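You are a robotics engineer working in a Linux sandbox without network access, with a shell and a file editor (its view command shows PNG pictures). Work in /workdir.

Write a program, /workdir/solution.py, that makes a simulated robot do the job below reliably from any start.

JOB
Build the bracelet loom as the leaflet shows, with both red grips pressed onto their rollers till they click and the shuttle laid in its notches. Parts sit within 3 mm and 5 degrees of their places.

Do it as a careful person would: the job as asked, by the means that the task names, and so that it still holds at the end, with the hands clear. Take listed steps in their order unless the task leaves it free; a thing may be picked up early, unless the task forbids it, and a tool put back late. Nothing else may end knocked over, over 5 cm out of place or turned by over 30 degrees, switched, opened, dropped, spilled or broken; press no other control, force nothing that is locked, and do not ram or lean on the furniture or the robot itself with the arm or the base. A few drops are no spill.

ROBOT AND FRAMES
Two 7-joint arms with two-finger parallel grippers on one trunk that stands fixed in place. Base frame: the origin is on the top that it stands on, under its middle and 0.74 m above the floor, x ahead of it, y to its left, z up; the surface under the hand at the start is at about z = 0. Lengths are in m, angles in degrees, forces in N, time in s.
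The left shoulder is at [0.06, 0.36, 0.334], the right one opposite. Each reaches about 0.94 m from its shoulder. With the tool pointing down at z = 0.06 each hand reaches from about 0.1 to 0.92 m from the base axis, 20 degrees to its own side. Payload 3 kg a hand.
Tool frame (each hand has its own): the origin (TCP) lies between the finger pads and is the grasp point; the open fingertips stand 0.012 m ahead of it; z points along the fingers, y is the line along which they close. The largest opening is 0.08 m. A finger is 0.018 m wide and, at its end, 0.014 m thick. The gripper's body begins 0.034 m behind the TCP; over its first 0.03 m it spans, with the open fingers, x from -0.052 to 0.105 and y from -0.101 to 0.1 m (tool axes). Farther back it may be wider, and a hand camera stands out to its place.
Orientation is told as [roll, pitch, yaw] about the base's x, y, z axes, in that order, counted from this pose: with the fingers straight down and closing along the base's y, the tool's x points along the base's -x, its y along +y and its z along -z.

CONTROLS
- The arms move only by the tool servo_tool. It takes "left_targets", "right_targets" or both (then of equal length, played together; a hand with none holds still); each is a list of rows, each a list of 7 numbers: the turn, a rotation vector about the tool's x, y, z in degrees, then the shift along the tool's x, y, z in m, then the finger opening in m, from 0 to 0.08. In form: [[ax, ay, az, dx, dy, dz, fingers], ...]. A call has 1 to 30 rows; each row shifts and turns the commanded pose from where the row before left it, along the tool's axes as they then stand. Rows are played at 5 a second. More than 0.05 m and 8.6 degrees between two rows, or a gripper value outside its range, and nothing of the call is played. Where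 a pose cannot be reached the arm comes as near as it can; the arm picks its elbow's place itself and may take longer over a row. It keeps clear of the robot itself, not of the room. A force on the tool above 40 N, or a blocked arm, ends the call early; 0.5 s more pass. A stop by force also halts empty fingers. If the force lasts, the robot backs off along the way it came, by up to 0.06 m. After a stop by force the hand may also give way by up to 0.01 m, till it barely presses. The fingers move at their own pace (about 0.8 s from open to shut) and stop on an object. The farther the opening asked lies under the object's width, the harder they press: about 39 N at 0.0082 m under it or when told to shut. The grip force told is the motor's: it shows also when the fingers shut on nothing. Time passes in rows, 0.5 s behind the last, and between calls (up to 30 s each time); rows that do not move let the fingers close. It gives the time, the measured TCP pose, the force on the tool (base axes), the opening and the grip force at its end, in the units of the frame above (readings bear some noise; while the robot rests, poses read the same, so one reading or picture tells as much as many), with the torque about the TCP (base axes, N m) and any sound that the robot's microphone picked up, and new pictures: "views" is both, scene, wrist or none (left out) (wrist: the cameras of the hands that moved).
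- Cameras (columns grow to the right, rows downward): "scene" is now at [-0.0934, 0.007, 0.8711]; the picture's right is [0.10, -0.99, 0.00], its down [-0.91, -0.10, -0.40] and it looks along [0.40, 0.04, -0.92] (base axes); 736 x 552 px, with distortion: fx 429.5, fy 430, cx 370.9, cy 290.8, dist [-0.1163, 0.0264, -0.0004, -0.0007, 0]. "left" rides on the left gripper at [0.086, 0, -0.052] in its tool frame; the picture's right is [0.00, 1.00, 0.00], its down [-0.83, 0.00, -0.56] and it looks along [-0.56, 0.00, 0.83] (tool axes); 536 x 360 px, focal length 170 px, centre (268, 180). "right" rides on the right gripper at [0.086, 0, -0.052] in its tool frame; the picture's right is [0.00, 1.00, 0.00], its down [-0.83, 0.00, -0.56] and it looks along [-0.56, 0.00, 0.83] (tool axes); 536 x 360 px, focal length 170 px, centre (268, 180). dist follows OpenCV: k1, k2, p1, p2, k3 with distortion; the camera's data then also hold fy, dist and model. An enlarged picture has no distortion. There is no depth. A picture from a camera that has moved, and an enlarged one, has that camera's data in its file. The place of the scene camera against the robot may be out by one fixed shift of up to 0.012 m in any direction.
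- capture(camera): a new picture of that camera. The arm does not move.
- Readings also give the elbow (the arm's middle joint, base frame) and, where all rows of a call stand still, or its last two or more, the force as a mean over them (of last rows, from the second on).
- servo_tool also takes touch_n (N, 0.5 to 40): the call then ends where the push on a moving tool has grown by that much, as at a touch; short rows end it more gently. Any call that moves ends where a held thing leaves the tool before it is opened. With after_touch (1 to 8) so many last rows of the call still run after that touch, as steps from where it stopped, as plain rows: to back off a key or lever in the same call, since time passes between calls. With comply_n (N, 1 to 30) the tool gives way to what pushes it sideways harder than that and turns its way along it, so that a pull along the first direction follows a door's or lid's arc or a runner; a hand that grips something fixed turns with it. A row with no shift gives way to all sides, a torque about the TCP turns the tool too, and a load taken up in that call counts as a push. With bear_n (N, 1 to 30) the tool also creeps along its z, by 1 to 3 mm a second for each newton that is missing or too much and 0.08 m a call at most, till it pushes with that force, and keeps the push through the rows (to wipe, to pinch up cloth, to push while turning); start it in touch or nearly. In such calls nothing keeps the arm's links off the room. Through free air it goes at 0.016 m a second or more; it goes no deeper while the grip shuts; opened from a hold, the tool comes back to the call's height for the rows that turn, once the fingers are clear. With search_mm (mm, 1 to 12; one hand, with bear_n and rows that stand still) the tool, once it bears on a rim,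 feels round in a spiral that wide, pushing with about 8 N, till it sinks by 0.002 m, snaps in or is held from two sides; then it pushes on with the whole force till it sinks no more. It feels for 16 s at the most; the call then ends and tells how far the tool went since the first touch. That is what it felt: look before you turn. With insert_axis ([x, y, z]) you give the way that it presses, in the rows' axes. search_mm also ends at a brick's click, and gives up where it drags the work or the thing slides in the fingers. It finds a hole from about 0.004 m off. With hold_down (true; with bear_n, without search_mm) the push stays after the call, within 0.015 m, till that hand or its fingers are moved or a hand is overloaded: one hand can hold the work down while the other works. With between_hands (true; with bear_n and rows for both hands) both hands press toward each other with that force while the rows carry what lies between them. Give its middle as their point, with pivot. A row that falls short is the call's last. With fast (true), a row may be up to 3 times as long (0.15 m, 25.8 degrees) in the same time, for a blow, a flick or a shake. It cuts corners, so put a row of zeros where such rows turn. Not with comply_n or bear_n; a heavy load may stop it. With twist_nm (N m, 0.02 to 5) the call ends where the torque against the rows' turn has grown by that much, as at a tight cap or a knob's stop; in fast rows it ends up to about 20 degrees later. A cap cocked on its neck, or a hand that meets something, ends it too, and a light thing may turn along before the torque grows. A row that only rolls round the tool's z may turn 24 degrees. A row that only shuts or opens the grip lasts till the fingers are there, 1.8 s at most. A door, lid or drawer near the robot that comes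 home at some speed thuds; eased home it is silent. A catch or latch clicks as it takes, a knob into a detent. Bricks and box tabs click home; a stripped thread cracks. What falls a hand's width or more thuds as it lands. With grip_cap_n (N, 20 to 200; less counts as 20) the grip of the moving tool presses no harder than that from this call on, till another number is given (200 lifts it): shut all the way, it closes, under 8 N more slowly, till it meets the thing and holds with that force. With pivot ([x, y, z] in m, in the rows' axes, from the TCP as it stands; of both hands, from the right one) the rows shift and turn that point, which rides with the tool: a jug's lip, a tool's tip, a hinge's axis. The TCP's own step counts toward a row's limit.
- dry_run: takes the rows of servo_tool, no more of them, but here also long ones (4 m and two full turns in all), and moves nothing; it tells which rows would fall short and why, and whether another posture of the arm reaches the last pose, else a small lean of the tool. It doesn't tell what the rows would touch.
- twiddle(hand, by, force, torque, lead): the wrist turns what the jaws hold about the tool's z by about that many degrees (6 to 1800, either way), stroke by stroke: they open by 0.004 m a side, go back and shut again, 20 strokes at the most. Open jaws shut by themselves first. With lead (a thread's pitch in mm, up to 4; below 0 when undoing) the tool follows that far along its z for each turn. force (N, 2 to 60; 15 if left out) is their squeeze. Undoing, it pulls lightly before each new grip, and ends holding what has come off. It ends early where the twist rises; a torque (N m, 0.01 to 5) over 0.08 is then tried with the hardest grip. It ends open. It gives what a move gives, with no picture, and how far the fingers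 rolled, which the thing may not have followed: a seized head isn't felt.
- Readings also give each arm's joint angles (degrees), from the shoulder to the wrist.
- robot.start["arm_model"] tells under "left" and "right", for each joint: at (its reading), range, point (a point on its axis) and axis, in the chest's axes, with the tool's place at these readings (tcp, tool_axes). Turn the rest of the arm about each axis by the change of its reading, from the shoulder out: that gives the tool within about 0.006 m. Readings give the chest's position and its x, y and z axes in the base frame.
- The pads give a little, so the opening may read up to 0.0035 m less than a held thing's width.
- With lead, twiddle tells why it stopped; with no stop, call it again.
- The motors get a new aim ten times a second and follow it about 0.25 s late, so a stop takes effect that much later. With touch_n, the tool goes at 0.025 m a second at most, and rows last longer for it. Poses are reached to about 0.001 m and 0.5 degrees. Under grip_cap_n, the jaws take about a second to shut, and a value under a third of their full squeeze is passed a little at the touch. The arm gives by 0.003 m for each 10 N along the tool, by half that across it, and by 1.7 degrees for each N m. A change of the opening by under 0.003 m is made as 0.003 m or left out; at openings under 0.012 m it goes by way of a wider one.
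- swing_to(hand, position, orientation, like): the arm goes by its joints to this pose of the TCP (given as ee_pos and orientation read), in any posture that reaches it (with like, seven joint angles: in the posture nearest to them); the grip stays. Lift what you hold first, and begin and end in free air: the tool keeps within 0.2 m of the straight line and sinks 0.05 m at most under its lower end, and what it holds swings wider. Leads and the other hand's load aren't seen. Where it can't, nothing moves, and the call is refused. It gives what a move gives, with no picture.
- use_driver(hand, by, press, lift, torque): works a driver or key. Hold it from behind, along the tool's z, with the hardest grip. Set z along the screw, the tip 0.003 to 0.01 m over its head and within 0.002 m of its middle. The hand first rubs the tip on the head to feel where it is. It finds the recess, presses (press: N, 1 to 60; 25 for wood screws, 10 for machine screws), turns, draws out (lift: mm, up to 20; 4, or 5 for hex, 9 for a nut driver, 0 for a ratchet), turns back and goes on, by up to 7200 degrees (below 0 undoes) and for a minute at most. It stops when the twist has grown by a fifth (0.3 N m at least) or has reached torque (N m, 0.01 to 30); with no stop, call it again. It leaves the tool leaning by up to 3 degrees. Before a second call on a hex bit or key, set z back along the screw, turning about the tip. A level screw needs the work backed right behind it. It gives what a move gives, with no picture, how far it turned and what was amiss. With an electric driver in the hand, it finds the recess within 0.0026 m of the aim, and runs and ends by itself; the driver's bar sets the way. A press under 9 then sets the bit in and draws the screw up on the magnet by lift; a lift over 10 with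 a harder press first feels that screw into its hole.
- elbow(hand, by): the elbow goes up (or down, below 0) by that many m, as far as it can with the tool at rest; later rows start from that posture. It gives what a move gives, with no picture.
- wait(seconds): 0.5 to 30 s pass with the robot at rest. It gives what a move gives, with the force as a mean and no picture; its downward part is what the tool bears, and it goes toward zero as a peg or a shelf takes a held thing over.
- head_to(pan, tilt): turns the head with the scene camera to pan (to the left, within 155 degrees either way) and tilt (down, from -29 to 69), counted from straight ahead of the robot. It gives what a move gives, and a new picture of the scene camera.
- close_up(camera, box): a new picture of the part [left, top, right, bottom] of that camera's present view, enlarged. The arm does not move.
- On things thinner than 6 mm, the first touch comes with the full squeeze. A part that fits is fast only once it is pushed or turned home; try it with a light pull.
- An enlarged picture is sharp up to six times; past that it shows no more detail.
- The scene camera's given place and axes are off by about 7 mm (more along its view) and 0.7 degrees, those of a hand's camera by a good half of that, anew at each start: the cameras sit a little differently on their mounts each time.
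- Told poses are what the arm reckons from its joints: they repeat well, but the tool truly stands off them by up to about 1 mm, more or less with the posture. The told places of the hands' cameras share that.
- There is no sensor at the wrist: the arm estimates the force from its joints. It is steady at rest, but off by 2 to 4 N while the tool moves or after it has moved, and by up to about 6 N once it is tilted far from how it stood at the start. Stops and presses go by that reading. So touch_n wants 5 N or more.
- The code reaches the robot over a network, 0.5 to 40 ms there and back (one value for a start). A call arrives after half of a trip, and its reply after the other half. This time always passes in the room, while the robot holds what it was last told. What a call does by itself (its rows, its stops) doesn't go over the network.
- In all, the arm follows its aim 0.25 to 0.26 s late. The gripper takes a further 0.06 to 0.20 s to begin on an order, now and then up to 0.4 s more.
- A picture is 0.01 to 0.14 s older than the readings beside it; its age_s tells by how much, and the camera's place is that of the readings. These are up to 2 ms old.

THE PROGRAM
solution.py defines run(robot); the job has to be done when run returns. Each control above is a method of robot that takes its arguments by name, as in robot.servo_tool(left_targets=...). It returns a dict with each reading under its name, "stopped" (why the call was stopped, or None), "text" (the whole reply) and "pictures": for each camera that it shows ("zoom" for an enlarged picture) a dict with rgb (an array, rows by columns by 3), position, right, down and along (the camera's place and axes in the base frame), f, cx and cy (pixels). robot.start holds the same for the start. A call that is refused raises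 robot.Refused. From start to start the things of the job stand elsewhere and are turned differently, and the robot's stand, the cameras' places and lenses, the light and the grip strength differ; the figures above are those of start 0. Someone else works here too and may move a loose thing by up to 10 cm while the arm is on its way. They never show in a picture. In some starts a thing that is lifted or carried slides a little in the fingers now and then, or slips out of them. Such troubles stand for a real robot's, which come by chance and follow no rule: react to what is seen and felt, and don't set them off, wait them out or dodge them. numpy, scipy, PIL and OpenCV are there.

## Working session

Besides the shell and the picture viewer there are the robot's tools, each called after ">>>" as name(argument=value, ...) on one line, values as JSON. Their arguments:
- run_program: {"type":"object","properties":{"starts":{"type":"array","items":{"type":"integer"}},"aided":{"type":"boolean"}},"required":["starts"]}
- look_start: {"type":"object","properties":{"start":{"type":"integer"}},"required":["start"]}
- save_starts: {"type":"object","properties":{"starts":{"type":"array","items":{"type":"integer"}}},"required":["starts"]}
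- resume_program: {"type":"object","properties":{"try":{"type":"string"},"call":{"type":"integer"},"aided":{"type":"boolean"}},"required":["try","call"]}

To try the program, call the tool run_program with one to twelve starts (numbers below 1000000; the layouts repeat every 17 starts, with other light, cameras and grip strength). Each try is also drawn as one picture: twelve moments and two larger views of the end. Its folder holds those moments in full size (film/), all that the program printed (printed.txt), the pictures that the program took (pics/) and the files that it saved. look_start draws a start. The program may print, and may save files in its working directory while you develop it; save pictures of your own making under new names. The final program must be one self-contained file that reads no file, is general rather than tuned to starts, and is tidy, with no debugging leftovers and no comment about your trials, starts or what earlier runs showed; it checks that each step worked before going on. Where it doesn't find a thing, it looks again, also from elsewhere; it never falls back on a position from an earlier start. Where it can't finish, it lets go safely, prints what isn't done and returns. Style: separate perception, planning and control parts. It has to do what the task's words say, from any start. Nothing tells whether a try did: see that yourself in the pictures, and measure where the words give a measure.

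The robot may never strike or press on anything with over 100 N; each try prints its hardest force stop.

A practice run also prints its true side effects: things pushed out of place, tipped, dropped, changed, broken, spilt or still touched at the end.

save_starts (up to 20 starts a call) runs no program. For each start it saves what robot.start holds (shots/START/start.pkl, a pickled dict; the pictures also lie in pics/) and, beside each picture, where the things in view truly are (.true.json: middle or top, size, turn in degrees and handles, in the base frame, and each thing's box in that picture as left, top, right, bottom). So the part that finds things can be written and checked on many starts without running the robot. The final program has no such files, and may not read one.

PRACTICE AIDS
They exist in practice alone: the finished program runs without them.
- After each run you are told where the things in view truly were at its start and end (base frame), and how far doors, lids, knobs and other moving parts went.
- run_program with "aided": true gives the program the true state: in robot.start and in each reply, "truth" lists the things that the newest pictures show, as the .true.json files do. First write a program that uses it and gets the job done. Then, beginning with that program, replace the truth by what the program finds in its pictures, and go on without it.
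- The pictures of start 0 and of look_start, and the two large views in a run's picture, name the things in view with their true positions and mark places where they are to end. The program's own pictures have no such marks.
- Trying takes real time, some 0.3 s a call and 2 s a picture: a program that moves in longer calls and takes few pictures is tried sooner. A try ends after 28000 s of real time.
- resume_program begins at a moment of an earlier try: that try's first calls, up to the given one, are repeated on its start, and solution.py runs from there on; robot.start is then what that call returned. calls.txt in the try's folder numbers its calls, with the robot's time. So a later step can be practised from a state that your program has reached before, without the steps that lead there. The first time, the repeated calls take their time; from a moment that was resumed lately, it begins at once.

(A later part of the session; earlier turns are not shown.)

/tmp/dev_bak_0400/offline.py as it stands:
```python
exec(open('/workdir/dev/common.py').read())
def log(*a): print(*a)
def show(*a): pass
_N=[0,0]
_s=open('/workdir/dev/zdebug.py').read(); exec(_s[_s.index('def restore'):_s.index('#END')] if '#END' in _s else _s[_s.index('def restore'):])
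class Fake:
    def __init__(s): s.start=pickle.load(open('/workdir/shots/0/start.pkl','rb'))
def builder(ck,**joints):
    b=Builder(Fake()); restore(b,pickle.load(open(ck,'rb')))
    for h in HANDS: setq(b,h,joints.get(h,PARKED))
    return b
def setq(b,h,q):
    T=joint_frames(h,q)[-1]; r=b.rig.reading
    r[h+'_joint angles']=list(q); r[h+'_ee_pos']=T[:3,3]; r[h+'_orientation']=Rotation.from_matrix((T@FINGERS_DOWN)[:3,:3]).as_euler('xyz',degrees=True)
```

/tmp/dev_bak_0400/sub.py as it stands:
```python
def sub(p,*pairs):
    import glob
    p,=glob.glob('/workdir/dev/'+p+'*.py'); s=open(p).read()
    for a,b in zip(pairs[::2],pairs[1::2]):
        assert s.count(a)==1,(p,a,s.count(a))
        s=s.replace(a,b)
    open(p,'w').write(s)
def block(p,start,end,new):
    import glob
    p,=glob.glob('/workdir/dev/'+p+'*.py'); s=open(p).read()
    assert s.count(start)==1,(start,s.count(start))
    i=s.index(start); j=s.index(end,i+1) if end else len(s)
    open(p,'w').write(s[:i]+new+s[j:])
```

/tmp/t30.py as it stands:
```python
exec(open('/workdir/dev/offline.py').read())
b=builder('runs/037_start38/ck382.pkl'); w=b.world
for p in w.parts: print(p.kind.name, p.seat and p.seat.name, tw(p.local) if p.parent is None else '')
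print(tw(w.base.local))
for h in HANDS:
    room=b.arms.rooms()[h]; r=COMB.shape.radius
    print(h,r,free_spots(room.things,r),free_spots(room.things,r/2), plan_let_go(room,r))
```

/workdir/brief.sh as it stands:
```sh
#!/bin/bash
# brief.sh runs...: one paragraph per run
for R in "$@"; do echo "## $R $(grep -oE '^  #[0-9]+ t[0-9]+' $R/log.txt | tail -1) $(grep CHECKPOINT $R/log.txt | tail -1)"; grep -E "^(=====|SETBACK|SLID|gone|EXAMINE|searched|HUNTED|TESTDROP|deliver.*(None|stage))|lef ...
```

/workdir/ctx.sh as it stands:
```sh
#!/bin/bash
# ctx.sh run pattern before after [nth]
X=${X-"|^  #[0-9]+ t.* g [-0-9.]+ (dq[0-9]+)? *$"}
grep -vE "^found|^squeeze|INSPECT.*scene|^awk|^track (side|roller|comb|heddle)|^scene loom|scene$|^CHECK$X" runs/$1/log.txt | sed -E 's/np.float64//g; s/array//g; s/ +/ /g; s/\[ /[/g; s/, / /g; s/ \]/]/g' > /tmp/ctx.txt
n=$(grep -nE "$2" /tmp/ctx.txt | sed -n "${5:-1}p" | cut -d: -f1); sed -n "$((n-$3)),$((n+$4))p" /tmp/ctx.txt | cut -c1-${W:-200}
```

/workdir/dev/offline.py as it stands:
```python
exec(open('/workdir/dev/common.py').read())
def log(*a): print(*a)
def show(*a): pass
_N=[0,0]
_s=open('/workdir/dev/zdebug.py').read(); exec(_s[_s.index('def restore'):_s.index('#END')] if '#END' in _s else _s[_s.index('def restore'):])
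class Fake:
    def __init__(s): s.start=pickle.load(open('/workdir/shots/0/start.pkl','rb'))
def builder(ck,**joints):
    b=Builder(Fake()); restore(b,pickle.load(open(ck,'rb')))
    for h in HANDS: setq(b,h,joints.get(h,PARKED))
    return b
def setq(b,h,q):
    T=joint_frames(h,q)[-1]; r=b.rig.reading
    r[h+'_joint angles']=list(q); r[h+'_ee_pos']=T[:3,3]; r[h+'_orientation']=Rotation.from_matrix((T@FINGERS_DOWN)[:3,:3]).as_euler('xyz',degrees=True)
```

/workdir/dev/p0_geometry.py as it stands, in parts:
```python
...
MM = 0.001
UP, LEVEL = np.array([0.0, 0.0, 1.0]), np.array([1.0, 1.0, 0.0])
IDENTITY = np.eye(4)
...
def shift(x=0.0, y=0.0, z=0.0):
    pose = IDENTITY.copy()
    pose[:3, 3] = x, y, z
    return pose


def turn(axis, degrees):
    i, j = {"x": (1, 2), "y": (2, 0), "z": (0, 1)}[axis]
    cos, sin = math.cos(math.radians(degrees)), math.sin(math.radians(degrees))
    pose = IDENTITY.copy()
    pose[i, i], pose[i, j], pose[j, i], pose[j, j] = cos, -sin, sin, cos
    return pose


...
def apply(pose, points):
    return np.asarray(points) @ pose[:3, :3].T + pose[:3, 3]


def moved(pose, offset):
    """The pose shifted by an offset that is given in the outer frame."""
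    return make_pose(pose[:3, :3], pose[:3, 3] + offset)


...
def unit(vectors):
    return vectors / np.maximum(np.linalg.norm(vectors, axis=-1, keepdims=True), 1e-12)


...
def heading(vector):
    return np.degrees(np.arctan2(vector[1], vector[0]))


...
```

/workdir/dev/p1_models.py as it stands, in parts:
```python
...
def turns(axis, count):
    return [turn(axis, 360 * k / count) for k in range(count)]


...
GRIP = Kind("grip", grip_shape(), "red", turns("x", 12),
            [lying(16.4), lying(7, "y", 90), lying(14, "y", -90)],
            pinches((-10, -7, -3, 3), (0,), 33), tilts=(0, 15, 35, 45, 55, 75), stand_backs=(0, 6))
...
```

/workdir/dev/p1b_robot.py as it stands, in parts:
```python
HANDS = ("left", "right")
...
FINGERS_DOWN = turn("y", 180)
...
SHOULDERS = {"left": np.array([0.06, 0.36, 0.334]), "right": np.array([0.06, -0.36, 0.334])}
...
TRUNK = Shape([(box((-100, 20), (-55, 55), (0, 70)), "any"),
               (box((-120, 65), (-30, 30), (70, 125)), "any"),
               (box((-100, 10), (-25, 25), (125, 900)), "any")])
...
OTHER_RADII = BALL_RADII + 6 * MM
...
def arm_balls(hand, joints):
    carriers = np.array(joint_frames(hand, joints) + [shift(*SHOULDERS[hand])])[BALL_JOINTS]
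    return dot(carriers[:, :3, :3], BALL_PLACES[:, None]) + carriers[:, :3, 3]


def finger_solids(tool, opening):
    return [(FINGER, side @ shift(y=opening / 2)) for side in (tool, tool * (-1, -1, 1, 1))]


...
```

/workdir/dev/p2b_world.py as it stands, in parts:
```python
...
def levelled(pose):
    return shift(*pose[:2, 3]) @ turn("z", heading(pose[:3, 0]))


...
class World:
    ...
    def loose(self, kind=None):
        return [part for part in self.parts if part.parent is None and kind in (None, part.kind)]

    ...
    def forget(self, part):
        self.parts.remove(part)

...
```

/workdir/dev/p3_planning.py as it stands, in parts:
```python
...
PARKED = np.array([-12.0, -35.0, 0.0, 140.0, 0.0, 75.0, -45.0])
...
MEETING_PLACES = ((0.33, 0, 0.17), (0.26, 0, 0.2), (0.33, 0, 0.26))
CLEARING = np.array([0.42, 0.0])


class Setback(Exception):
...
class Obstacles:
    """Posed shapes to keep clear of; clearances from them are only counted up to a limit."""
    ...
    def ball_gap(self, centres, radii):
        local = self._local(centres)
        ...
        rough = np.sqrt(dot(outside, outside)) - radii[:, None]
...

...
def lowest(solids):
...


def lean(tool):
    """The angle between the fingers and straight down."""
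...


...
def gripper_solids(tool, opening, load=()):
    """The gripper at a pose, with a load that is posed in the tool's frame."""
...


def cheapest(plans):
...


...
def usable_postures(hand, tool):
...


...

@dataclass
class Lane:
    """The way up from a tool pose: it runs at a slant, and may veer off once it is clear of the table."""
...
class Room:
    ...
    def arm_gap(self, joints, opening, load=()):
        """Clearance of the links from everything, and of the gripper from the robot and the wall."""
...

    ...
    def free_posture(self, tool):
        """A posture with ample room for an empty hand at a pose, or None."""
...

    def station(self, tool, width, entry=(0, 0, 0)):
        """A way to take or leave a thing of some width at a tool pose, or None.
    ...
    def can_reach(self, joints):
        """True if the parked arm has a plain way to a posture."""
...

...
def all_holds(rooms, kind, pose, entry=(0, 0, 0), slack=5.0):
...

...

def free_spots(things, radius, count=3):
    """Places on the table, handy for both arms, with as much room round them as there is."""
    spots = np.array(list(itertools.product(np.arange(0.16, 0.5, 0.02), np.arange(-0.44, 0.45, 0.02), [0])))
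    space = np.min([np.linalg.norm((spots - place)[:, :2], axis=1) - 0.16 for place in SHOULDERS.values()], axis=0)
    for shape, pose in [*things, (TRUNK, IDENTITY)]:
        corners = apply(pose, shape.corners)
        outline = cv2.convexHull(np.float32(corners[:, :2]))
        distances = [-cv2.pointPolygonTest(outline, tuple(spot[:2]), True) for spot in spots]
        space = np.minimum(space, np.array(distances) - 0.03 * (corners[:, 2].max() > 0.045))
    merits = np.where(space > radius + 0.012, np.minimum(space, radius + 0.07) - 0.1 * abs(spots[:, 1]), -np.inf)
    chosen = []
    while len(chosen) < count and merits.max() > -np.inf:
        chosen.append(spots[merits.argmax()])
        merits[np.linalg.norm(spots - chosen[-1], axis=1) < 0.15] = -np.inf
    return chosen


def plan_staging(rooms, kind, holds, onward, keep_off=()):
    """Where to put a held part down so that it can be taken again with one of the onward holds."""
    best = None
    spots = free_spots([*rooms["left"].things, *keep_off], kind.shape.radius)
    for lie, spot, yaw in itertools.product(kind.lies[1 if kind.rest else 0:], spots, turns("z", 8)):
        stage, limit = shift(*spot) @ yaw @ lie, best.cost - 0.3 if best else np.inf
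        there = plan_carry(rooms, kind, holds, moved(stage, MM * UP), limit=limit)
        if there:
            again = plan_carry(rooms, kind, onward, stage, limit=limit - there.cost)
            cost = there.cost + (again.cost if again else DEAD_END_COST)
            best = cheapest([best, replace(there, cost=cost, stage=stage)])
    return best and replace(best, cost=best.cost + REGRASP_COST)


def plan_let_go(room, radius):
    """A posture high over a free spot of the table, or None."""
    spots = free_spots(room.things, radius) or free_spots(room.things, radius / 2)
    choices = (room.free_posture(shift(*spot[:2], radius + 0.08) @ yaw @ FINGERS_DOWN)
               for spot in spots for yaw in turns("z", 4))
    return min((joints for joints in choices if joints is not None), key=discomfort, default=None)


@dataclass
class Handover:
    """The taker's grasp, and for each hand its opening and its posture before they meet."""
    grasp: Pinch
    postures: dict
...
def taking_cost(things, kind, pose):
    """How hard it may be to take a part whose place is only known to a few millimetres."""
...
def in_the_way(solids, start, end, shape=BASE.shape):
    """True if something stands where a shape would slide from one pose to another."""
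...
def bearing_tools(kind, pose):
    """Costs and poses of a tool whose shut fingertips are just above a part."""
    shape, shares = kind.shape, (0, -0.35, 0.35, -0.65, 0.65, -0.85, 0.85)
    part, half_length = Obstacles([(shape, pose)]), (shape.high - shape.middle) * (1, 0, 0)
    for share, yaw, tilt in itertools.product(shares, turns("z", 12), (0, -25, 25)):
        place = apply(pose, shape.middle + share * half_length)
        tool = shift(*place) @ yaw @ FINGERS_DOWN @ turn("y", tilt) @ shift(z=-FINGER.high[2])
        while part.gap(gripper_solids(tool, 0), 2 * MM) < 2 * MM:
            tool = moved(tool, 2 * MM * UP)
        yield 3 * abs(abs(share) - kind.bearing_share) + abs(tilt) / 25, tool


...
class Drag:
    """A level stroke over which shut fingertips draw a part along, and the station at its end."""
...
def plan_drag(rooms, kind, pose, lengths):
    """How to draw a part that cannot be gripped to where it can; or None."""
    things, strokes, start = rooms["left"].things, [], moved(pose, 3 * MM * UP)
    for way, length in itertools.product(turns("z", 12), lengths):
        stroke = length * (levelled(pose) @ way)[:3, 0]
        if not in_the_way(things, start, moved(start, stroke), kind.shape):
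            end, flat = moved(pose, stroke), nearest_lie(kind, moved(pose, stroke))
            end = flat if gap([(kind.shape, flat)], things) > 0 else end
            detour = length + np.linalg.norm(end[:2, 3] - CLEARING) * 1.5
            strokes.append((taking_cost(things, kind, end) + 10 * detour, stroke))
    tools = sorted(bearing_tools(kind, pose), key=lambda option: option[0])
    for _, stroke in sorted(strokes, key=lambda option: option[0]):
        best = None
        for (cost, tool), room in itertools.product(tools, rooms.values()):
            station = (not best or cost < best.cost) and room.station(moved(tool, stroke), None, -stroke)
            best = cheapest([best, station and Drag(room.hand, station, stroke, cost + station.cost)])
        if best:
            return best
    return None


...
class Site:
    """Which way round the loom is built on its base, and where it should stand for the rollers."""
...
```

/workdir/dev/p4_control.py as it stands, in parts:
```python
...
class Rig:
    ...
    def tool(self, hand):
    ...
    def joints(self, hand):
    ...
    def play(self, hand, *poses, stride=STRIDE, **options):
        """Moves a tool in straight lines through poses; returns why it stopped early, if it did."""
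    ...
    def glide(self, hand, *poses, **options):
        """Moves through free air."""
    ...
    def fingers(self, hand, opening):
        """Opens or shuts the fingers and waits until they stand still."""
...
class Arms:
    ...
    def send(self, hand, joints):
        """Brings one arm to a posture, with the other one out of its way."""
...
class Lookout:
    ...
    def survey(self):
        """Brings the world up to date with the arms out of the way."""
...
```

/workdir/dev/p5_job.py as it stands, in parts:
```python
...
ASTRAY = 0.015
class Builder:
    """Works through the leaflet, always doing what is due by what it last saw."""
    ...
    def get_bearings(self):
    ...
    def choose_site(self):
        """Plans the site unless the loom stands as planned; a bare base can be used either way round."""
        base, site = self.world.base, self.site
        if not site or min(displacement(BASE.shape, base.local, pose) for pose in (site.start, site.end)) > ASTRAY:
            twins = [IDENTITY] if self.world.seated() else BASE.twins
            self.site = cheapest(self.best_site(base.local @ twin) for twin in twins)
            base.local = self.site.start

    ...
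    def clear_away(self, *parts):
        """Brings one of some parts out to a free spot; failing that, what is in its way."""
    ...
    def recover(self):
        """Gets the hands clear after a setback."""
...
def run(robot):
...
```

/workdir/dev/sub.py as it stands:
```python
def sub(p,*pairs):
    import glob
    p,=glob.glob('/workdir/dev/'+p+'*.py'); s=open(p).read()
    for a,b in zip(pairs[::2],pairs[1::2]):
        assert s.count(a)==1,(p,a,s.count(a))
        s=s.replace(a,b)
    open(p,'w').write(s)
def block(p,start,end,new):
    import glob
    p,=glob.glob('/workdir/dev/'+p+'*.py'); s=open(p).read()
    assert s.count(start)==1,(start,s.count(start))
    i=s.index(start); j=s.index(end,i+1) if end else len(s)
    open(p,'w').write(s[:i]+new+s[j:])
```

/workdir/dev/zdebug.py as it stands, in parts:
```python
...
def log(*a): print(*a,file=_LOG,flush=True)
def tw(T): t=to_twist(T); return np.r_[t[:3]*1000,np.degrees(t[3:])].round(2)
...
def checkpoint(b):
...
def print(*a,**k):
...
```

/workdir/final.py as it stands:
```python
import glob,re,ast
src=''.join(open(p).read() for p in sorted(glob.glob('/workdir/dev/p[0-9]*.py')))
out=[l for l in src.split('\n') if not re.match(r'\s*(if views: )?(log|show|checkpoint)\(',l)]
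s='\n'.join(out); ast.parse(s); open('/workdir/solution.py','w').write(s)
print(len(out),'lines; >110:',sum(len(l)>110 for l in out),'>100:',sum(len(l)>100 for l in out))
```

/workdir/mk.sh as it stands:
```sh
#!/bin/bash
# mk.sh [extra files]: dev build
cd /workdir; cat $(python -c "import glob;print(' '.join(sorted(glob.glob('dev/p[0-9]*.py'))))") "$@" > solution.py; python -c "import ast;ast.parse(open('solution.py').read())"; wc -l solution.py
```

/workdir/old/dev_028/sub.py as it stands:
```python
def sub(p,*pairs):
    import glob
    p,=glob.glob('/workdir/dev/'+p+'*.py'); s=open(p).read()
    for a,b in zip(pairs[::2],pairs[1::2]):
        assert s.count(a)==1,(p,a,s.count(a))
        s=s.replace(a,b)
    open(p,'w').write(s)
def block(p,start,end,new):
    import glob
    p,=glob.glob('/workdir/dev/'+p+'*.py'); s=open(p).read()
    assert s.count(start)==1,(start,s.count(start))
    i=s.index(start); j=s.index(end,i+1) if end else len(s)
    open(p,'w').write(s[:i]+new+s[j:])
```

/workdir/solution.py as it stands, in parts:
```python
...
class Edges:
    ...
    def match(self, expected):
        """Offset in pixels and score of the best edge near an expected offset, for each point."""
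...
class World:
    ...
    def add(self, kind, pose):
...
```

View /tmp/a.png

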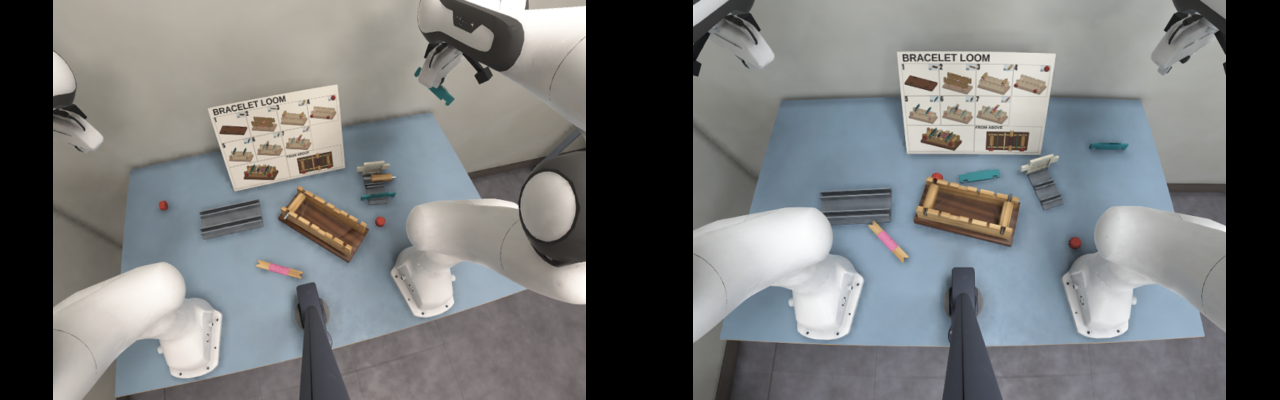

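```bash
cd /workdir && X="" W=230 ./ctx.sh 037_start43 "===== left grip right 10.3" 0 20 1; echo; X="" W=230 ./ctx.sh 037_start43 "===== left grip right 7.3" 0 18 1; grep -E "HUNTED grip" runs/037_start43/log.txt | cut -c1-200
```

```text
===== left grip right 10.3 lean 55
 #602 t930.3 servo_tool right 2 [0.4181 -0.4363 0.4133] [0.1 -0.1 33.2] F [-0.7 -0.6 -0.6] M [0.18 -0.11 0.16] g 0.0553 
 #603 swing_to REFUSED swing_to was refused: it found no way there; nothing moved
 #604 t934.8 servo_tool right 20 [0.1703 -0.3097 0.0922] [1.0 54.3 34.3] F [0.4 0.5 -1.9] M [-0.17 0.2 0.14] g 0.0553 {'right hand out of reach approached as far as the arm can': "row 20 (row 20: the arm would meet the robot's bod
 #606 view 184 right
confirm grip 0.81 [0. 0.64 -0.08 1.15 0. 0.]
 #607 t937.2 servo_tool right 4 [0.1705 -0.3085 0.0572] [0.5 54.1 32.6] F [1.2 2.1 -0.7] M [-0.12 0.11 0.19] g 0.0553 
 #608 t938.1 servo_tool right 2 [0.169 -0.3095 0.0572] [1.0 54.5 33.0] F [0.9 2.3 -0.9] M [-0.1 0.09 0.2] g 0.0553 
 #609 t938.8 servo_tool right 2 [0.169 -0.3095 0.0572] [1.0 54.5 33.0] F [0.9 2.3 -0.9] M [-0.1 0.09 0.2] g 0.0553 {'right hand out of reach approached as far as the arm can': "row 1 (row 1: the arm would meet the robot's body; sh
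 #610 view 185 right
confirm grip 0.83 [0. -0.08 0.1 -0.54 -0. -0.]
 #611 t940.0 servo_tool right 3 [0.169 -0.3095 0.0572] [1.0 54.5 33.0] F [0.9 2.3 -0.9] M [-0.1 0.08 0.2] g 0.0553 
 #612 t940.7 servo_tool right 2 [0.169 -0.3095 0.0572] [1.0 54.5 33.0] F [0.9 2.3 -0.9] M [-0.1 0.1 0.21] g 0.0553 {'right hand out of reach approached as far as the arm can': "row 1 (row 1: the arm would meet the robot's body; sh
 #613 t941.4 servo_tool right 2 [0.169 -0.3095 0.0572] [1.0 54.5 33.0] F [0.9 2.3 -0.9] M [-0.1 0.09 0.2] g 0.0553 {'right hand out of reach approached as far as the arm can': "row 1 (row 1: the arm would meet the robot's body; sh
 #614 t942.1 servo_tool right 2 {'touch_n': 7} [0.1689 -0.3096 0.0537] [1.0 54.6 33.0] F [-0.1 1.8 -0.3] M [-0.05 0.0 0.23] g 0.0553 {'right hand out of reach approached as far as the arm can': "row 1 (row 1: the arm would meet th
SETBACK the right hand touched something on its way in
 #616 t946.8 servo_tool right 4 {'touch_n': 14} [0.1692 -0.3095 0.071] [0.8 54.5 32.9] F [0.5 2.2 -0.8] M [-0.23 0.16 0.21] g 0.0553 {'right hand out of reach approached as far as the arm can': "row 1 (row 1: the arm would meet th
 #617 t950.7 swing_to right 0 [0.3687 -0.4118 0.3855] [19.8 6.1 41.5] F [0.4 -0.1 1.7] M [0.13 0.07 0.03] g 0.0553 dq0 
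 #618 t951.9 swing_to right 0 [0.4188 -0.4364 0.4133] [0.2 0.0 32.9] F [-1.3 -1.3 0.4] M [0.18 -0.06 0.12] g 0.0553 dq1 
scene seats 0.96 0.97 0.83 0.9 0.73
===== left grip right 13.2 lean 55

===== left grip right 7.3 lean 55
 #474 t747.7 servo_tool right 2 [0.4184 -0.4367 0.4134] [0.1 -0.1 33.0] F [0.3 0.3 -0.7] M [0.05 0.01 0.07] g 0.0553 
 #475 t749.5 swing_to right 0 [0.1689 -0.2997 0.0907] [0.1 55.0 28.5] F [-0.9 1.5 -0.5] M [-0.01 0.06 0.24] g 0.0553 dq1 
 #477 view 152 right
confirm grip 0.81 [0. 0.41 -0.15 0.2 0. -0.]
 #478 t751.8 servo_tool right 4 [0.1685 -0.299 0.0552] [0.0 54.8 28.1] F [0.5 1.6 0.1] M [-0.08 -0.05 0.22] g 0.0553 
 #479 view 153 right
confirm grip 0.78 [0. 0.22 -0. -0.04 0. 0.]
 #480 t753.0 servo_tool right 3 [0.1685 -0.2989 0.0533] [0.0 54.8 28.1] F [0.6 2.1 -0.7] M [-0.11 -0.02 0.3] g 0.0553 
 #481 t754.8 servo_tool right 2 {'touch_n': 7} [0.1684 -0.2994 0.0204] [0.0 54.9 28.1] F [-1.2 1.1 1.0] M [0.1 -0.22 0.37] g 0.0553 
 #482 t755.9 servo_tool right 3 [0.1685 -0.2994 0.0205] [0.0 54.8 28.1] F [-1.1 1.1 1.0] M [0.09 -0.23 0.37] g 0.0553 
 #483 t757.2 servo_tool right 2 [0.1684 -0.2994 0.0205] [0.0 54.8 28.1] F [-1.2 1.2 0.9] M [0.09 -0.22 0.37] g 0.0322 
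 #484 t758.1 servo_tool right 2 [0.1685 -0.2994 0.0205] [0.0 54.8 28.1] F [-1.2 1.1 1.0] M [0.1 -0.22 0.37] g 0.0322 
 #485 t759.5 servo_tool right 1 {'touch_n': 14} [0.1683 -0.2992 0.0407] [0.0 54.9 28.1] F [-1.4 0.6 -1.0] M [0.05 0.13 0.17] g 0.0322 
 #486 t761.0 servo_tool right 5 [0.1687 -0.2988 0.0907] [0.0 54.8 28.1] F [1.1 1.5 -1.0] M [-0.09 0.14 0.18] g 0.0322 
 #487 t761.9 servo_tool right 2 [0.1726 -0.2951 0.0904] [-4.9 60.9 27.2] F [-0.2 2.4 0.1] M [-0.06 -0.03 0.33] g 0.0322 
TESTDROP grip [0.173 -0.295 0.09]
 #488 t762.8 servo_tool right 2 [0.1725 -0.2951 0.0902] [-5.0 61.0 27.0] F [-0.2 2.5 -0.1] M [-0.07 0.0 0.33] g 0.0382 
 #489 t764.1 servo_tool right 2 [0.1725 -0.2951 0.0902] [-5.0 61.0 27.0] F [-0.1 2.5 -0.1] M [-0.08 0.0 0.33] g 0.0 
HUNTED grip 2 0.78 [ 368.96 -449.91    7.     -5.97   89.86    5.97] [ 0.354 -0.442  0.03 ] TRUEMISS [ 0.  -0.1  0.5] z0.011 tilt0
HUNTED grip 0 0.8 [ 160.42 -314.18    7.     -2.91   89.97    2.91] [ 0.151 -0.309  0.03 ] TRUEMISS [-0.4  0.2  0.5] z0.011 tilt0
```

```bash
cd /workdir && cat > /tmp/t31.py <<'EOF'
exec(open('/workdir/dev/offline.py').read())
b=builder('runs/037_start43/ck657.pkl'); w=b.world
p=w.loose(GRIP)[0]; print(tw(p.local),len(w.snags))
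for snags in (w.snags,[]):
    w.snags=snags
    rooms=b.arms.rooms(p)
    print([(h.hand,round(h.cost,1),round(lean(h.station.tool)),h.station.joints.round()) for h in all_holds(rooms,GRIP,p.local,slack=20)])
    tools=sorted(bearing_tools(GRIP,p.local),key=lambda o:o[0])
    for h in HANDS:
        ok=[(round(c,1),round(lean(t)),round(s.cost,1)) for c,t in tools if (s:=rooms[h].station(t,None))]
        print(h,len(tools),len(ok),ok[:6])
things=rooms['left'].things; start=moved(p.local,3*MM*UP)
for way in turns('z',12):
    stroke=.05*(levelled(p.local)@way)[:3,0]
    t=time.time(); print(stroke,in_the_way(things,start,moved(start,stroke),GRIP.shape),taking_cost(things,GRIP,moved(p.local,stroke)),round(time.time()-t,1),[sum(bool(rooms[h].station(moved(t,stroke),None,-stroke)) for c,t in tools[:36]) for h in HANDS])
EOF
python /tmp/t31.py
```

```text
[ 160.5  -313.42    7.     -2.14   89.98    2.14] 3
[]
left 252 0 []
right 252 0 []
[('right', np.float64(8.5), 55, array([ 33.,  20.,  -3., 165.,  -2.,  50.,  -1.]))]
left 252 0 []
right 252 0 []
[-0.042 -0.027  0.   ] False 15 3.4 [0, 0]
[-0.023 -0.044  0.   ] False 15 3.7 [0, 0]
[ 0.002 -0.05   0.   ] False 15 4.0 [0, 0]
[ 0.027 -0.042  0.   ] False 3.413400247512969 4.1 [0, 0]
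[ 0.044 -0.023  0.   ] False 2.8799513315709455 4.3 [0, 0]
[0.05  0.002 0.   ] False 2.1904071575862063 4.1 [0, 0]
[0.042 0.027 0.   ] False 1.7834907667331903 4.2 [0, 0]
[0.023 0.044 0.   ] False 2.6176618272237016 4.5 [0, 0]
[-0.002  0.05   0.   ] False 3.44684657153343 4.8 [0, 0]
[-0.027  0.042  0.   ] False 15 4.2 [0, 0]
[-0.044  0.023  0.   ] False 15 4.0 [0, 0]
[-0.05  -0.002  0.   ] False 15 3.7 [0, 0]
```

```bash
cd /workdir && cat > /tmp/t32.py <<'EOF'
exec(open('/workdir/dev/offline.py').read())
b=builder('runs/037_start43/ck657.pkl'); w=b.world; w.snags=[]
p=w.loose(GRIP)[0]; rooms=b.arms.rooms(p)
for h in HANDS:
  room=rooms[h]; print(h)
  for tilt in (0,-25,25,-45,45,-60,60):
    row=[]
    for yaw in range(0,360,30):
        T=shift(.1605,-.3134,.023)@turn('z',yaw)@FINGERS_DOWN@turn('y',tilt)@shift(z=-.012)
        T=moved(T,UP*(.023-lowest(finger_solids(T,0))))
        q=usable_postures(h,T)
        row.append(max([round(room.arm_gap(x,0)*1000) for x in q[::max(1,len(q)//8)]],default=None))
    print(tilt,row)
T=shift(.1605,-.3134,.035)@turn('z',210)@FINGERS_DOWN@turn('y',-25)
G=Obstacles(gripper_solids(T,0)); B=arm_balls('right',PARKED)
print([round(G.ball_gap(B[k:k+1],OTHER_RADII[k:k+1])*1000) for k in range(10)], B[:10])
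EOF
python /tmp/t32.py
```

```text
left
0 [-74, -71, -38, -81, -78, -50, -37, -31, -46, -81, -78, -50]
-25 [-94, -131, -83, -88, -65, -33, -6, -2, -34, -64, -82, -92]
25 [-44, -40, -34, -64, -82, -92, -93, -131, -83, -88, -65, -20]
-45 [-95, -125, None, None, None, None, 10, 13, -7, -51, -83, -95]
45 [-13, -11, -12, -50, -83, -95, -96, -125, None, None, None, None]
-60 [-107, -115, None, None, None, None, 12, 14, 3, None, -82, -118]
60 [12, 14, 3, None, -82, -118, -107, -115, None, None, None, None]
right
0 [None, None, None, None, None, None, None, None, None, None, None, None]
-25 [None, None, None, -82, None, None, None, None, None, None, -76, None]
25 [None, None, None, None, -76, None, None, None, None, -82, None, None]
-45 [-89, -119, None, None, None, -10, 14, 19, -1, None, None, None]
45 [-7, -5, -6, None, None, None, -90, -119, None, None, None, -5]
-60 [None, None, None, None, -42, 3, 18, 20, 5, -35, -76, None]
60 [18, 20, 5, -34, -76, None, None, None, None, None, -42, 7]
[-7, 4, 30, 30, 30, 30, 30, 30, 30, 30] [[ 0.02  -0.36   0.054]
 [ 0.06  -0.36   0.134]
 [ 0.06  -0.36   0.194]
 [ 0.06  -0.36   0.264]
 [ 0.074 -0.296  0.334]
 [ 0.046 -0.424  0.334]
 [ 0.015 -0.35   0.4  ]
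 [-0.03  -0.341  0.465]
 [-0.059 -0.335  0.542]
 [-0.041 -0.287  0.64 ]]
```

```bash
cd /workdir && cp -r dev old/dev_038 && cat > /tmp/e1.py <<'EOF'
exec(open('dev/sub.py').read())
block('p3','def free_spots(','def plan_staging(','''def free_spots(things, radius, breadth):
    """Places on the table up to some way to either side, the roomiest and handiest first."""
    xs, ys = np.arange(0.16, 0.5, 0.02), np.arange(-breadth, breadth + MM, 0.02)
    spots = np.array(list(itertools.product(xs, ys, [0])))
    space = cdist(spots, [place * LEVEL for place in SHOULDERS.values()]).min(axis=1) - 0.16
    for shape, pose in [*things, (TRUNK, IDENTITY)]:
        corners = apply(pose, shape.corners)
        outline = cv2.convexHull(np.float32(corners[:, :2]))
        distances = [-cv2.pointPolygonTest(outline, tuple(spot[:2]), True) for spot in spots]
        space = np.minimum(space, np.array(distances) - 0.03 * (corners[:, 2].max() > 0.045))
    merits = np.minimum(space, radius + 0.07) - 0.1 * abs(spots[:, 1])
    merits[space < radius + 0.012] = -np.inf
    while merits.max() > -np.inf:
        spot = spots[merits.argmax()]
        merits[np.linalg.norm(spots - spot, axis=1) < 0.15] = -np.inf
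        yield spot


''')
sub('p3','''    spots = free_spots([*rooms["left"].things, *keep_off], kind.shape.radius)
''','''    things = [*rooms["left"].things, *keep_off]
    spots = itertools.islice(free_spots(things, kind.shape.radius, BOTH_HANDS_BREADTH), 3)
''','CLEARING = np.array([0.42, 0.0])\n','CLEARING = np.array([0.42, 0.0])\nBOTH_HANDS_BREADTH, ONE_HAND_BREADTH = 0.44, 0.58\n')
block('p3','def plan_let_go(','@dataclass\nclass Handover','''def plan_let_go(room, radius):
    """A posture high over a free spot of the table, or None."""
    for space, breadth in itertools.product((radius, radius / 2, 0), (BOTH_HANDS_BREADTH, ONE_HAND_BREADTH)):
        choices = (room.free_posture(shift(*spot[:2], radius + 0.08) @ yaw @ FINGERS_DOWN)
                   for spot in free_spots(room.things, space, breadth) for yaw in turns("z", 8))
        for joints in sorted((joints for joints in choices if joints is not None), key=discomfort):
            if room.can_reach(joints):
                return joints
    return None


''')
sub('p3','turns("z", 12), (0, -25, 25)):','turns("z", 12), (0, -25, 25, -55)):',
'''            station = (not best or cost < best.cost) and room.station(moved(tool, stroke), None, -stroke)
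            best = cheapest([best, station and Drag(room.hand, station, stroke, cost + station.cost)])
''','''            if (not best or cost < best.cost) and room.station(tool, None):
                station = room.station(moved(tool, stroke), None, -stroke)
                best = cheapest([best, station and Drag(room.hand, station, stroke, cost + station.cost)])
''')
sub('p5','for pose in (site.start, site.end)) > ASTRAY:','for pose in (site.start, site.end)) > 2 * ASTRAY:')
EOF
python /tmp/e1.py; sed -i 's/print(h,r,free_spots.*/t=time.time(); q=plan_let_go(room,r); print(h,tool_at(h,q)[:3,3],time.time()-t); q=plan_let_go(room,SIDE.shape.radius); print(tool_at(h,q)[:3,3],time.time()-t)/' /tmp/t30.py; python /tmp/t30.py | tail -4; cat > /tmp/t33.py <<'EOF'
exec(open('/workdir/dev/offline.py').read())
b=builder('runs/037_start43/ck657.pkl'); w=b.world
p=w.loose(GRIP)[0]
for k in range(4):
    rooms=b.arms.rooms(p)
    t=time.time(); d=plan_drag(rooms,GRIP,p.local,(.025,.05,.1)); print(d and (d.hand,d.stroke,d.cost,lean(d.station.tool),d.station.tool[:3,3]-d.stroke),time.time()-t)
    if not d: break
    w.snags.append((d.hand,d.station.tool))
EOF
python /tmp/t33.py
```

```text
left [0.46  0.58  0.148] 0.11261796951293945
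[0.32 0.58 0.22] 0.20392227172851562
right [ 0.48  -0.56   0.148] 0.09654927253723145
[ 0.34 -0.58  0.22] 0.16689229011535645
None 140.26091408729553
```

```bash
cd /workdir && python - <<'EOF'
exec(open('dev/sub.py').read())
sub('p3','(0, -25, 25, -55)','(0, -25, 25, 55)','0.44, 0.58','0.44, 0.54')
EOF
python /tmp/t33.py
```

```text
Still running in the background as job /tmp/bash_jobs.1000/0b8f746fbd1c (pid 9849).
```

```bash
cat /tmp/bash_jobs.1000/0b8f746fbd1c/stdout; kill -- -$(cat /tmp/bash_jobs.1000/0b8f746fbd1c/pid); cd /workdir; cat > /tmp/t34.py <<'EOF'
exec(open('/workdir/dev/offline.py').read())
b=builder('runs/037_start43/ck657.pkl'); w=b.world
p=w.loose(GRIP)[0]
rooms=b.arms.rooms(p)
import cProfile,pstats
cProfile.run('d=plan_drag(rooms,GRIP,p.local,(.025,.05,.1))','/tmp/p.prof'); print(d and (d.hand,d.stroke,d.cost,lean(d.station.tool),d.station.tool[:3,3]-d.stroke))
pstats.Stats('/tmp/p.prof').sort_stats('cumtime').print_stats(14)
EOF
timeout 400 python /tmp/t34.py | cut -c1-150
```

```text
('right', array([0.042, 0.027, 0.   ]), np.float64(4.34549352199533), 54.999999999999986, array([ 0.17 , -0.313,  0.037]))
Thu Dec 24 10:03:16 2026    /tmp/p.prof

         124582321 function calls in 201.725 seconds

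   Ordered by: cumulative time
   List reduced from 214 to 14 due to restriction <14>

   ncalls  tottime  percall  cumtime  percall filename:lineno(function)
        1    0.000    0.000  201.785  201.785 {built-in method builtins.exec}
        1    0.000    0.000  201.785  201.785 <string>:1(<module>)
        1    0.078    0.078  201.785  201.785 /workdir/dev/p3_planning.py:658(plan_drag)
       34    0.001    0.000  199.791    5.876 /workdir/dev/p3_planning.py:624(taking_cost)
      102    0.021    0.000  199.754    1.958 /workdir/dev/p3_planning.py:399(all_holds)
      204    1.835    0.009  199.631    0.979 /workdir/dev/p3_planning.py:386(plan_holds)
   161748    3.492    0.000  197.019    0.001 /workdir/dev/p3_planning.py:219(station)
   245530    1.908    0.000  191.199    0.001 /workdir/dev/p3_planning.py:235(_find_station)
    54332    2.973    0.000   88.323    0.002 /workdir/dev/p3_planning.py:199(clear_postures)
   290397    1.650    0.000   72.427    0.000 /workdir/dev/p3_planning.py:188(_posture_gap)
    80515    0.582    0.000   54.223    0.001 /workdir/dev/p3_planning.py:120(usable_postures)
    80515   23.128    0.000   47.445    0.001 /workdir/dev/p1b_robot.py:69(postures)
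   580794    7.650    0.000   38.184    0.000 /workdir/dev/p3_planning.py:42(ball_gap)
   144740    5.981    0.000   31.847    0.000 /workdir/dev/p3_planning.py:49(gap)
```

```bash
cd /workdir && cat > dev/zfoot.py <<'EOF'


def run(robot):
    b=Builder(robot); w=b.world; rig=b.rig; b.get_bearings(); b.eyes.survey(); b.site=Site(w.base.local,w.base.local,0)
    foot=SHOULDERS['right']*LEVEL
    near=lambda: min(w.loose(GRIP),key=lambda p:np.linalg.norm(p.local[:3,3]-foot))
    p=near(); d=unit((foot-p.local[:3,3])*LEVEL)
    T=shift(*(p.local[:3,3]*LEVEL-d*.045+UP*.02))@turn('z',heading(-d))@FINGERS_DOWN@turn('y',55)
    s=b.arms.rooms(p)['right'].station(T,None); rig.fingers('right',0); b.arms.send('right',s.hover_joints); rig.glide('right',T)
    rig.play('right',moved(T,d*.028),stride=2*MM); rig.play('right',T,moved(T,.07*UP)); w.forget(p)
    for k in range(9):
        try:
            b.eyes.survey(); checkpoint(b); p=near()
            if np.linalg.norm(p.local[:3,3]-foot)>.25 and len(w.loose(GRIP))==2: print('cleared'); return
            b.clear_away(p)
        except Setback as e:
            log('SETBACK',e)
            with contextlib.suppress(Setback): b.recover()
EOF
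./mk.sh dev/zdebug.py dev/zfoot.py
```

```text
2964 solution.py
```

>>> run_program(starts=[60], aided=true)

```text
start 60: the program crashed; ended at 89 s after 65 calls; force stops 0; side effects: none; picture: runs/039_start60/film.png
truly, at the start (base frame, m): loom base middle [0.21, -0.017, 0.011], turned 53.0 degrees; loom side middle [0.245, 0.312, 0.04], turned -87.0 degrees; warp roller middle [0.251, -0.38, 0.013], turned -89.0 degrees; warp comb middle [0.293, -0.26, 0.022], turned -72.0 degrees; loom side middle [0.31, 0.315, 0.04], turned -87.0 degrees; warp roller middle [0.439, -0.362, 0.013], turned -71.0 degrees; warp comb middle [0.341, -0.245, 0.022], turned -72.0 degrees; heddle middle [0.393, -0.228, 0.042], turned -72.0 degrees; shuttle middle [0.149, 0.237, 0.009], turned 76.0 degrees; roller grip middle [0.165, -0.301, 0.011], turned 163.0 degrees; roller grip middle [0.361, -0.499, 0.011], turned -10.0 degrees; leaflet middle [0.55, -0.037, 0.133], turned -91.0 degrees; parts rest middle [0.343, -0.244, 0.009], turned -72.0 degrees
truly, at the end (base frame, m): loom base middle [0.21, -0.017, 0.011], turned 53.0 degrees; loom side middle [0.245, 0.312, 0.04], turned -87.0 degrees; warp roller middle [0.251, -0.38, 0.013], turned -89.0 degrees; warp comb middle [0.293, -0.26, 0.022], turned -72.0 degrees; loom side middle [0.31, 0.315, 0.04], turned -87.0 degrees; warp roller middle [0.439, -0.362, 0.013], turned -71.0 degrees; warp comb middle [0.341, -0.245, 0.022], turned -72.0 degrees; heddle middle [0.393, -0.228, 0.042], turned -72.0 degrees; shuttle middle [0.149, 0.237, 0.009], turned 76.0 degrees; roller grip middle [0.165, -0.301, 0.011], turned 163.0 degrees; roller grip middle [0.361, -0.499, 0.011], turned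 -10.0 degrees; parts rest middle [0.277, 0.314, 0.014], turned -87.0 degrees
Traceback (most recent call last):
  File "solution.py", line 2955, in run
    s=b.arms.rooms(p)['right'].station(T,None); rig.fingers('right',0); b.arms.send('right',s.hover_joints); rig.glide('right',T)
                                                                                            ^^^^^^^^^^^^^^
AttributeError: 'NoneType' object has no attribute 'hover_joints'
```

```bash
cd /workdir && python - <<'EOF'
s=open('dev/zfoot.py').read()
a=s.index("    T=shift("); b=s.index("rig.fingers('right',0)")
s=s[:a]+"""    room=b.arms.rooms(p)['right']
    s=cheapest(room.station(shift(*(p.local[:3,3]*LEVEL-d*.043+UP*.019))@turn('z',heading(-d)+y)@FINGERS_DOWN@turn('y',t),None) for y in range(-40,41,10) for t in (40,45,50,55)); T=s.tool
    """+s[b:]
open('dev/zfoot.py','w').write(s)
EOF
cat > /tmp/t35.py <<'EOF'
exec(open('/workdir/dev/offline.py').read())
b=builder('runs/037_start43/ck64.pkl'); w=b.world
foot=SHOULDERS['right']*LEVEL
p=min(w.loose(GRIP),key=lambda p:np.linalg.norm(p.local[:3,3]-foot)); d=unit((foot-p.local[:3,3])*LEVEL)
room=b.arms.rooms(p)['right']
print([(y,t,round(s.cost,1)) for y in range(-40,41,10) for t in (40,45,50,55) if (s:=room.station(shift(*(p.local[:3,3]*LEVEL-d*.043+UP*.019))@turn('z',heading(-d)+y)@FINGERS_DOWN@turn('y',t),None))])
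print([(h.hand,round(h.cost,1)) for h in all_holds(b.arms.rooms(p),GRIP,p.local)])
EOF
python /tmp/t35.py; ./mk.sh dev/zdebug.py dev/zfoot.py
```

```text
[(-40, 40, np.float64(0.9)), (-30, 40, np.float64(4.2)), (-20, 40, np.float64(2.9)), (-10, 40, np.float64(1.9)), (0, 40, np.float64(2.0)), (10, 40, np.float64(2.1)), (20, 40, np.float64(3.0))]
[('left', np.float64(7.4)), ('right', np.float64(7.2))]
2965 solution.py
```

>>> run_program(starts=[60], aided=true)

```text
start 60: the program ran to its end; ended at 194 s after 111 calls; force stops 0; side effects: none; picture: runs/040_start60/film.png
truly, at the start (base frame, m): loom base middle [0.21, -0.017, 0.011], turned 53.0 degrees; loom side middle [0.245, 0.312, 0.04], turned -87.0 degrees; warp roller middle [0.251, -0.38, 0.013], turned -89.0 degrees; warp comb middle [0.293, -0.26, 0.022], turned -72.0 degrees; loom side middle [0.31, 0.315, 0.04], turned -87.0 degrees; warp roller middle [0.439, -0.362, 0.013], turned -71.0 degrees; warp comb middle [0.341, -0.245, 0.022], turned -72.0 degrees; heddle middle [0.393, -0.228, 0.042], turned -72.0 degrees; shuttle middle [0.149, 0.237, 0.009], turned 76.0 degrees; roller grip middle [0.165, -0.301, 0.011], turned 163.0 degrees; roller grip middle [0.361, -0.499, 0.011], turned -10.0 degrees; leaflet middle [0.55, -0.037, 0.133], turned -91.0 degrees; parts rest middle [0.343, -0.244, 0.009], turned -72.0 degrees
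truly, at the end (base frame, m): loom base middle [0.21, -0.017, 0.011], turned 53.0 degrees; loom side middle [0.245, 0.312, 0.04], turned -87.0 degrees; warp roller middle [0.251, -0.38, 0.013], turned -89.0 degrees; warp comb middle [0.293, -0.26, 0.022], turned -72.0 degrees; loom side middle [0.31, 0.315, 0.04], turned -87.0 degrees; warp roller middle [0.439, -0.362, 0.013], turned -71.0 degrees; warp comb middle [0.341, -0.245, 0.022], turned -72.0 degrees; heddle middle [0.393, -0.228, 0.042], turned -72.0 degrees; shuttle middle [0.149, 0.237, 0.009], turned 76.0 degrees; roller grip middle [0.444, 0.302, 0.016], turned -45.0 degrees; roller grip middle [0.361, -0.499, 0.011], turned -10.0 degrees; parts rest middle [0.277, 0.314, 0.014], turned -87.0 degrees
cleared
```

```bash
cd /workdir; W=130 ./brief.sh runs/040_start60; X="" W=200 ./ctx.sh 040_start60 "===== drag" 0 12 1
```

```text
## runs/040_start60   #109 t193 CHECKPOINT 111 cpu 209
HUNTED grip 0 0.83 [ 0.5 -0.4 -0.5] z0.01 tilt0;drag grip R 3.4 [ 4. 100. 0.];HUNTED grip 0 0.87 [ 0.2 -0.2 0.5] z0.011 tilt0;clear grip L True;SLID;stage;
===== drag grip right 3.4 [4. 100. 0.]
 #74 swing_to REFUSED swing_to was refused: it found no way there; nothing moved
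 #75 t134.2 servo_tool right 18 [0.1648 -0.3009 0.108] [-0.2 54.5 29.9] F [-1.6 -3.3 -1.5] M [0.11 0.17 -0.15] g 0.0 
 #76 t135.1 servo_tool right 2 [0.1654 -0.301 0.0587] [-0.1 54.7 30.0] F [-1.3 -0.8 -2.4] M [0.0 0.28 0.0] g 0.0 
 #77 t138.6 servo_tool right 17 {'touch_n': 7} [0.1645 -0.301 0.0354] [0.0 54.6 30.0] F [-0.3 -3.3 0.4] M [0.11 0.13 -0.19] g 0.0 STOP stopped in row 15 (right hand): touch 
 #78 t143.9 servo_tool right 26 {'bear_n': 7 'insert_axis': [-0.8151277957285542 -0.0 0.5792811723426792] 'touch_n': 21} [0.1689 -0.2145 0.015] [-0.1 53.7 29.2] F [-1.0 -2.7 -1.5] M [0.03 0.23 -0.14] 
 #79 t145.4 servo_tool right 5 [0.169 -0.2147 0.0855] [0.0 53.8 29.3] F [-2.3 -3.4 -1.6] M [0.15 0.12 -0.17] g 0.0 
 #80 t148.1 swing_to right 0 [0.4192 -0.4353 0.4131] [-0.1 0.0 33.0] F [0.2 -0.4 -1.3] M [0.05 0.04 -0.02] g 0.0 dq2 
scene seats
locate grip free 0.73 flat 0.87 0.0044
HUNTED grip 0 0.87 [153.79 -290.77 7. 1.47 89.99 -1.47] [0.144 -0.286 0.03] TRUEMISS [0.2 -0.2 0.5] z0.011 tilt0
===== clear grip left True
 #84 t155.6 servo_tool left 2 [0.4184 0.4361 0.4132] [-0.2 0.2 -33.1] F [0.2 -1.4 0.1] M [0.2 0.01 -0.03] g 0.055 
```

```bash
cd /workdir && python final.py && cat > dev/lint.py <<'EOF'
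import ast,re,collections
s=open('/workdir/solution.py').read(); t=ast.parse(s)
words=collections.Counter(re.findall(r'[A-Za-z_]\w*',re.sub(r'""".*?"""|#[^\n]*','',s,flags=re.S)))
names=set()
for n in ast.walk(t):
    if isinstance(n,(ast.FunctionDef,ast.ClassDef)): names.add(n.name)
    elif isinstance(n,ast.Name) and isinstance(n.ctx,ast.Store): names.add(n.id)
    elif isinstance(n,ast.Attribute) and isinstance(n.ctx,ast.Store): names.add(n.attr)
    elif isinstance(n,ast.alias): names.add(n.asname or n.name)
print('used once:',sorted(n for n in names if words[n]<2))
for f in ast.walk(t):
    if isinstance(f,ast.FunctionDef):
        st={n.id for n in ast.walk(f) if isinstance(n,ast.Name) and isinstance(n.ctx,ast.Store)}|{a.arg for a in f.args.args}
        ld={n.id for n in ast.walk(f) if isinstance(n,ast.Name) and isinstance(n.ctx,ast.Load)}
        if st-ld-{'_'}: print(f.name,'unused',st-ld-{'_'})
        if f.end_lineno-f.lineno>30: print(f.name,'long',f.end_lineno-f.lineno)
import builtins
args={a.arg for f in ast.walk(t) if isinstance(f,(ast.FunctionDef,ast.Lambda)) for a in [*f.args.args,*f.args.kwonlyargs,f.args.vararg,f.args.kwarg] if a}|{h.name for h in ast.walk(t) if isinstance(h,ast.ExceptHandler)}
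print('undefined:',{n.id for n in ast.walk(t) if isinstance(n,ast.Name)}-names-args-set(dir(builtins)))
EOF
python dev/lint.py; python - <<'EOF'
import glob,re
for p in sorted(glob.glob('/workdir/dev/p[0-9]*.py')):
    n=[i+1 for i,l in enumerate(open(p).read().split('\n')) if len(l)>100 and not re.match(r'\s*(if views: )?(log|show|checkpoint)\(',l)]
    print(p,len(n))
EOF
```

```text
2833 lines; >110: 19 >100: 107
used once: ['run']
fit long 31
__init__ unused {'self'}
expected unused {'self'}
scan long 33
uppermost unused {'self'}
try_lying unused {'self'}
find_leaflet unused {'self'}
undefined: set()
/workdir/dev/p0_geometry.py 0
/workdir/dev/p1_models.py 2
/workdir/dev/p1b_robot.py 1
/workdir/dev/p2_perception.py 13
/workdir/dev/p2b_world.py 13
/workdir/dev/p3_planning.py 36
/workdir/dev/p4_control.py 27
/workdir/dev/p5_job.py 15
```

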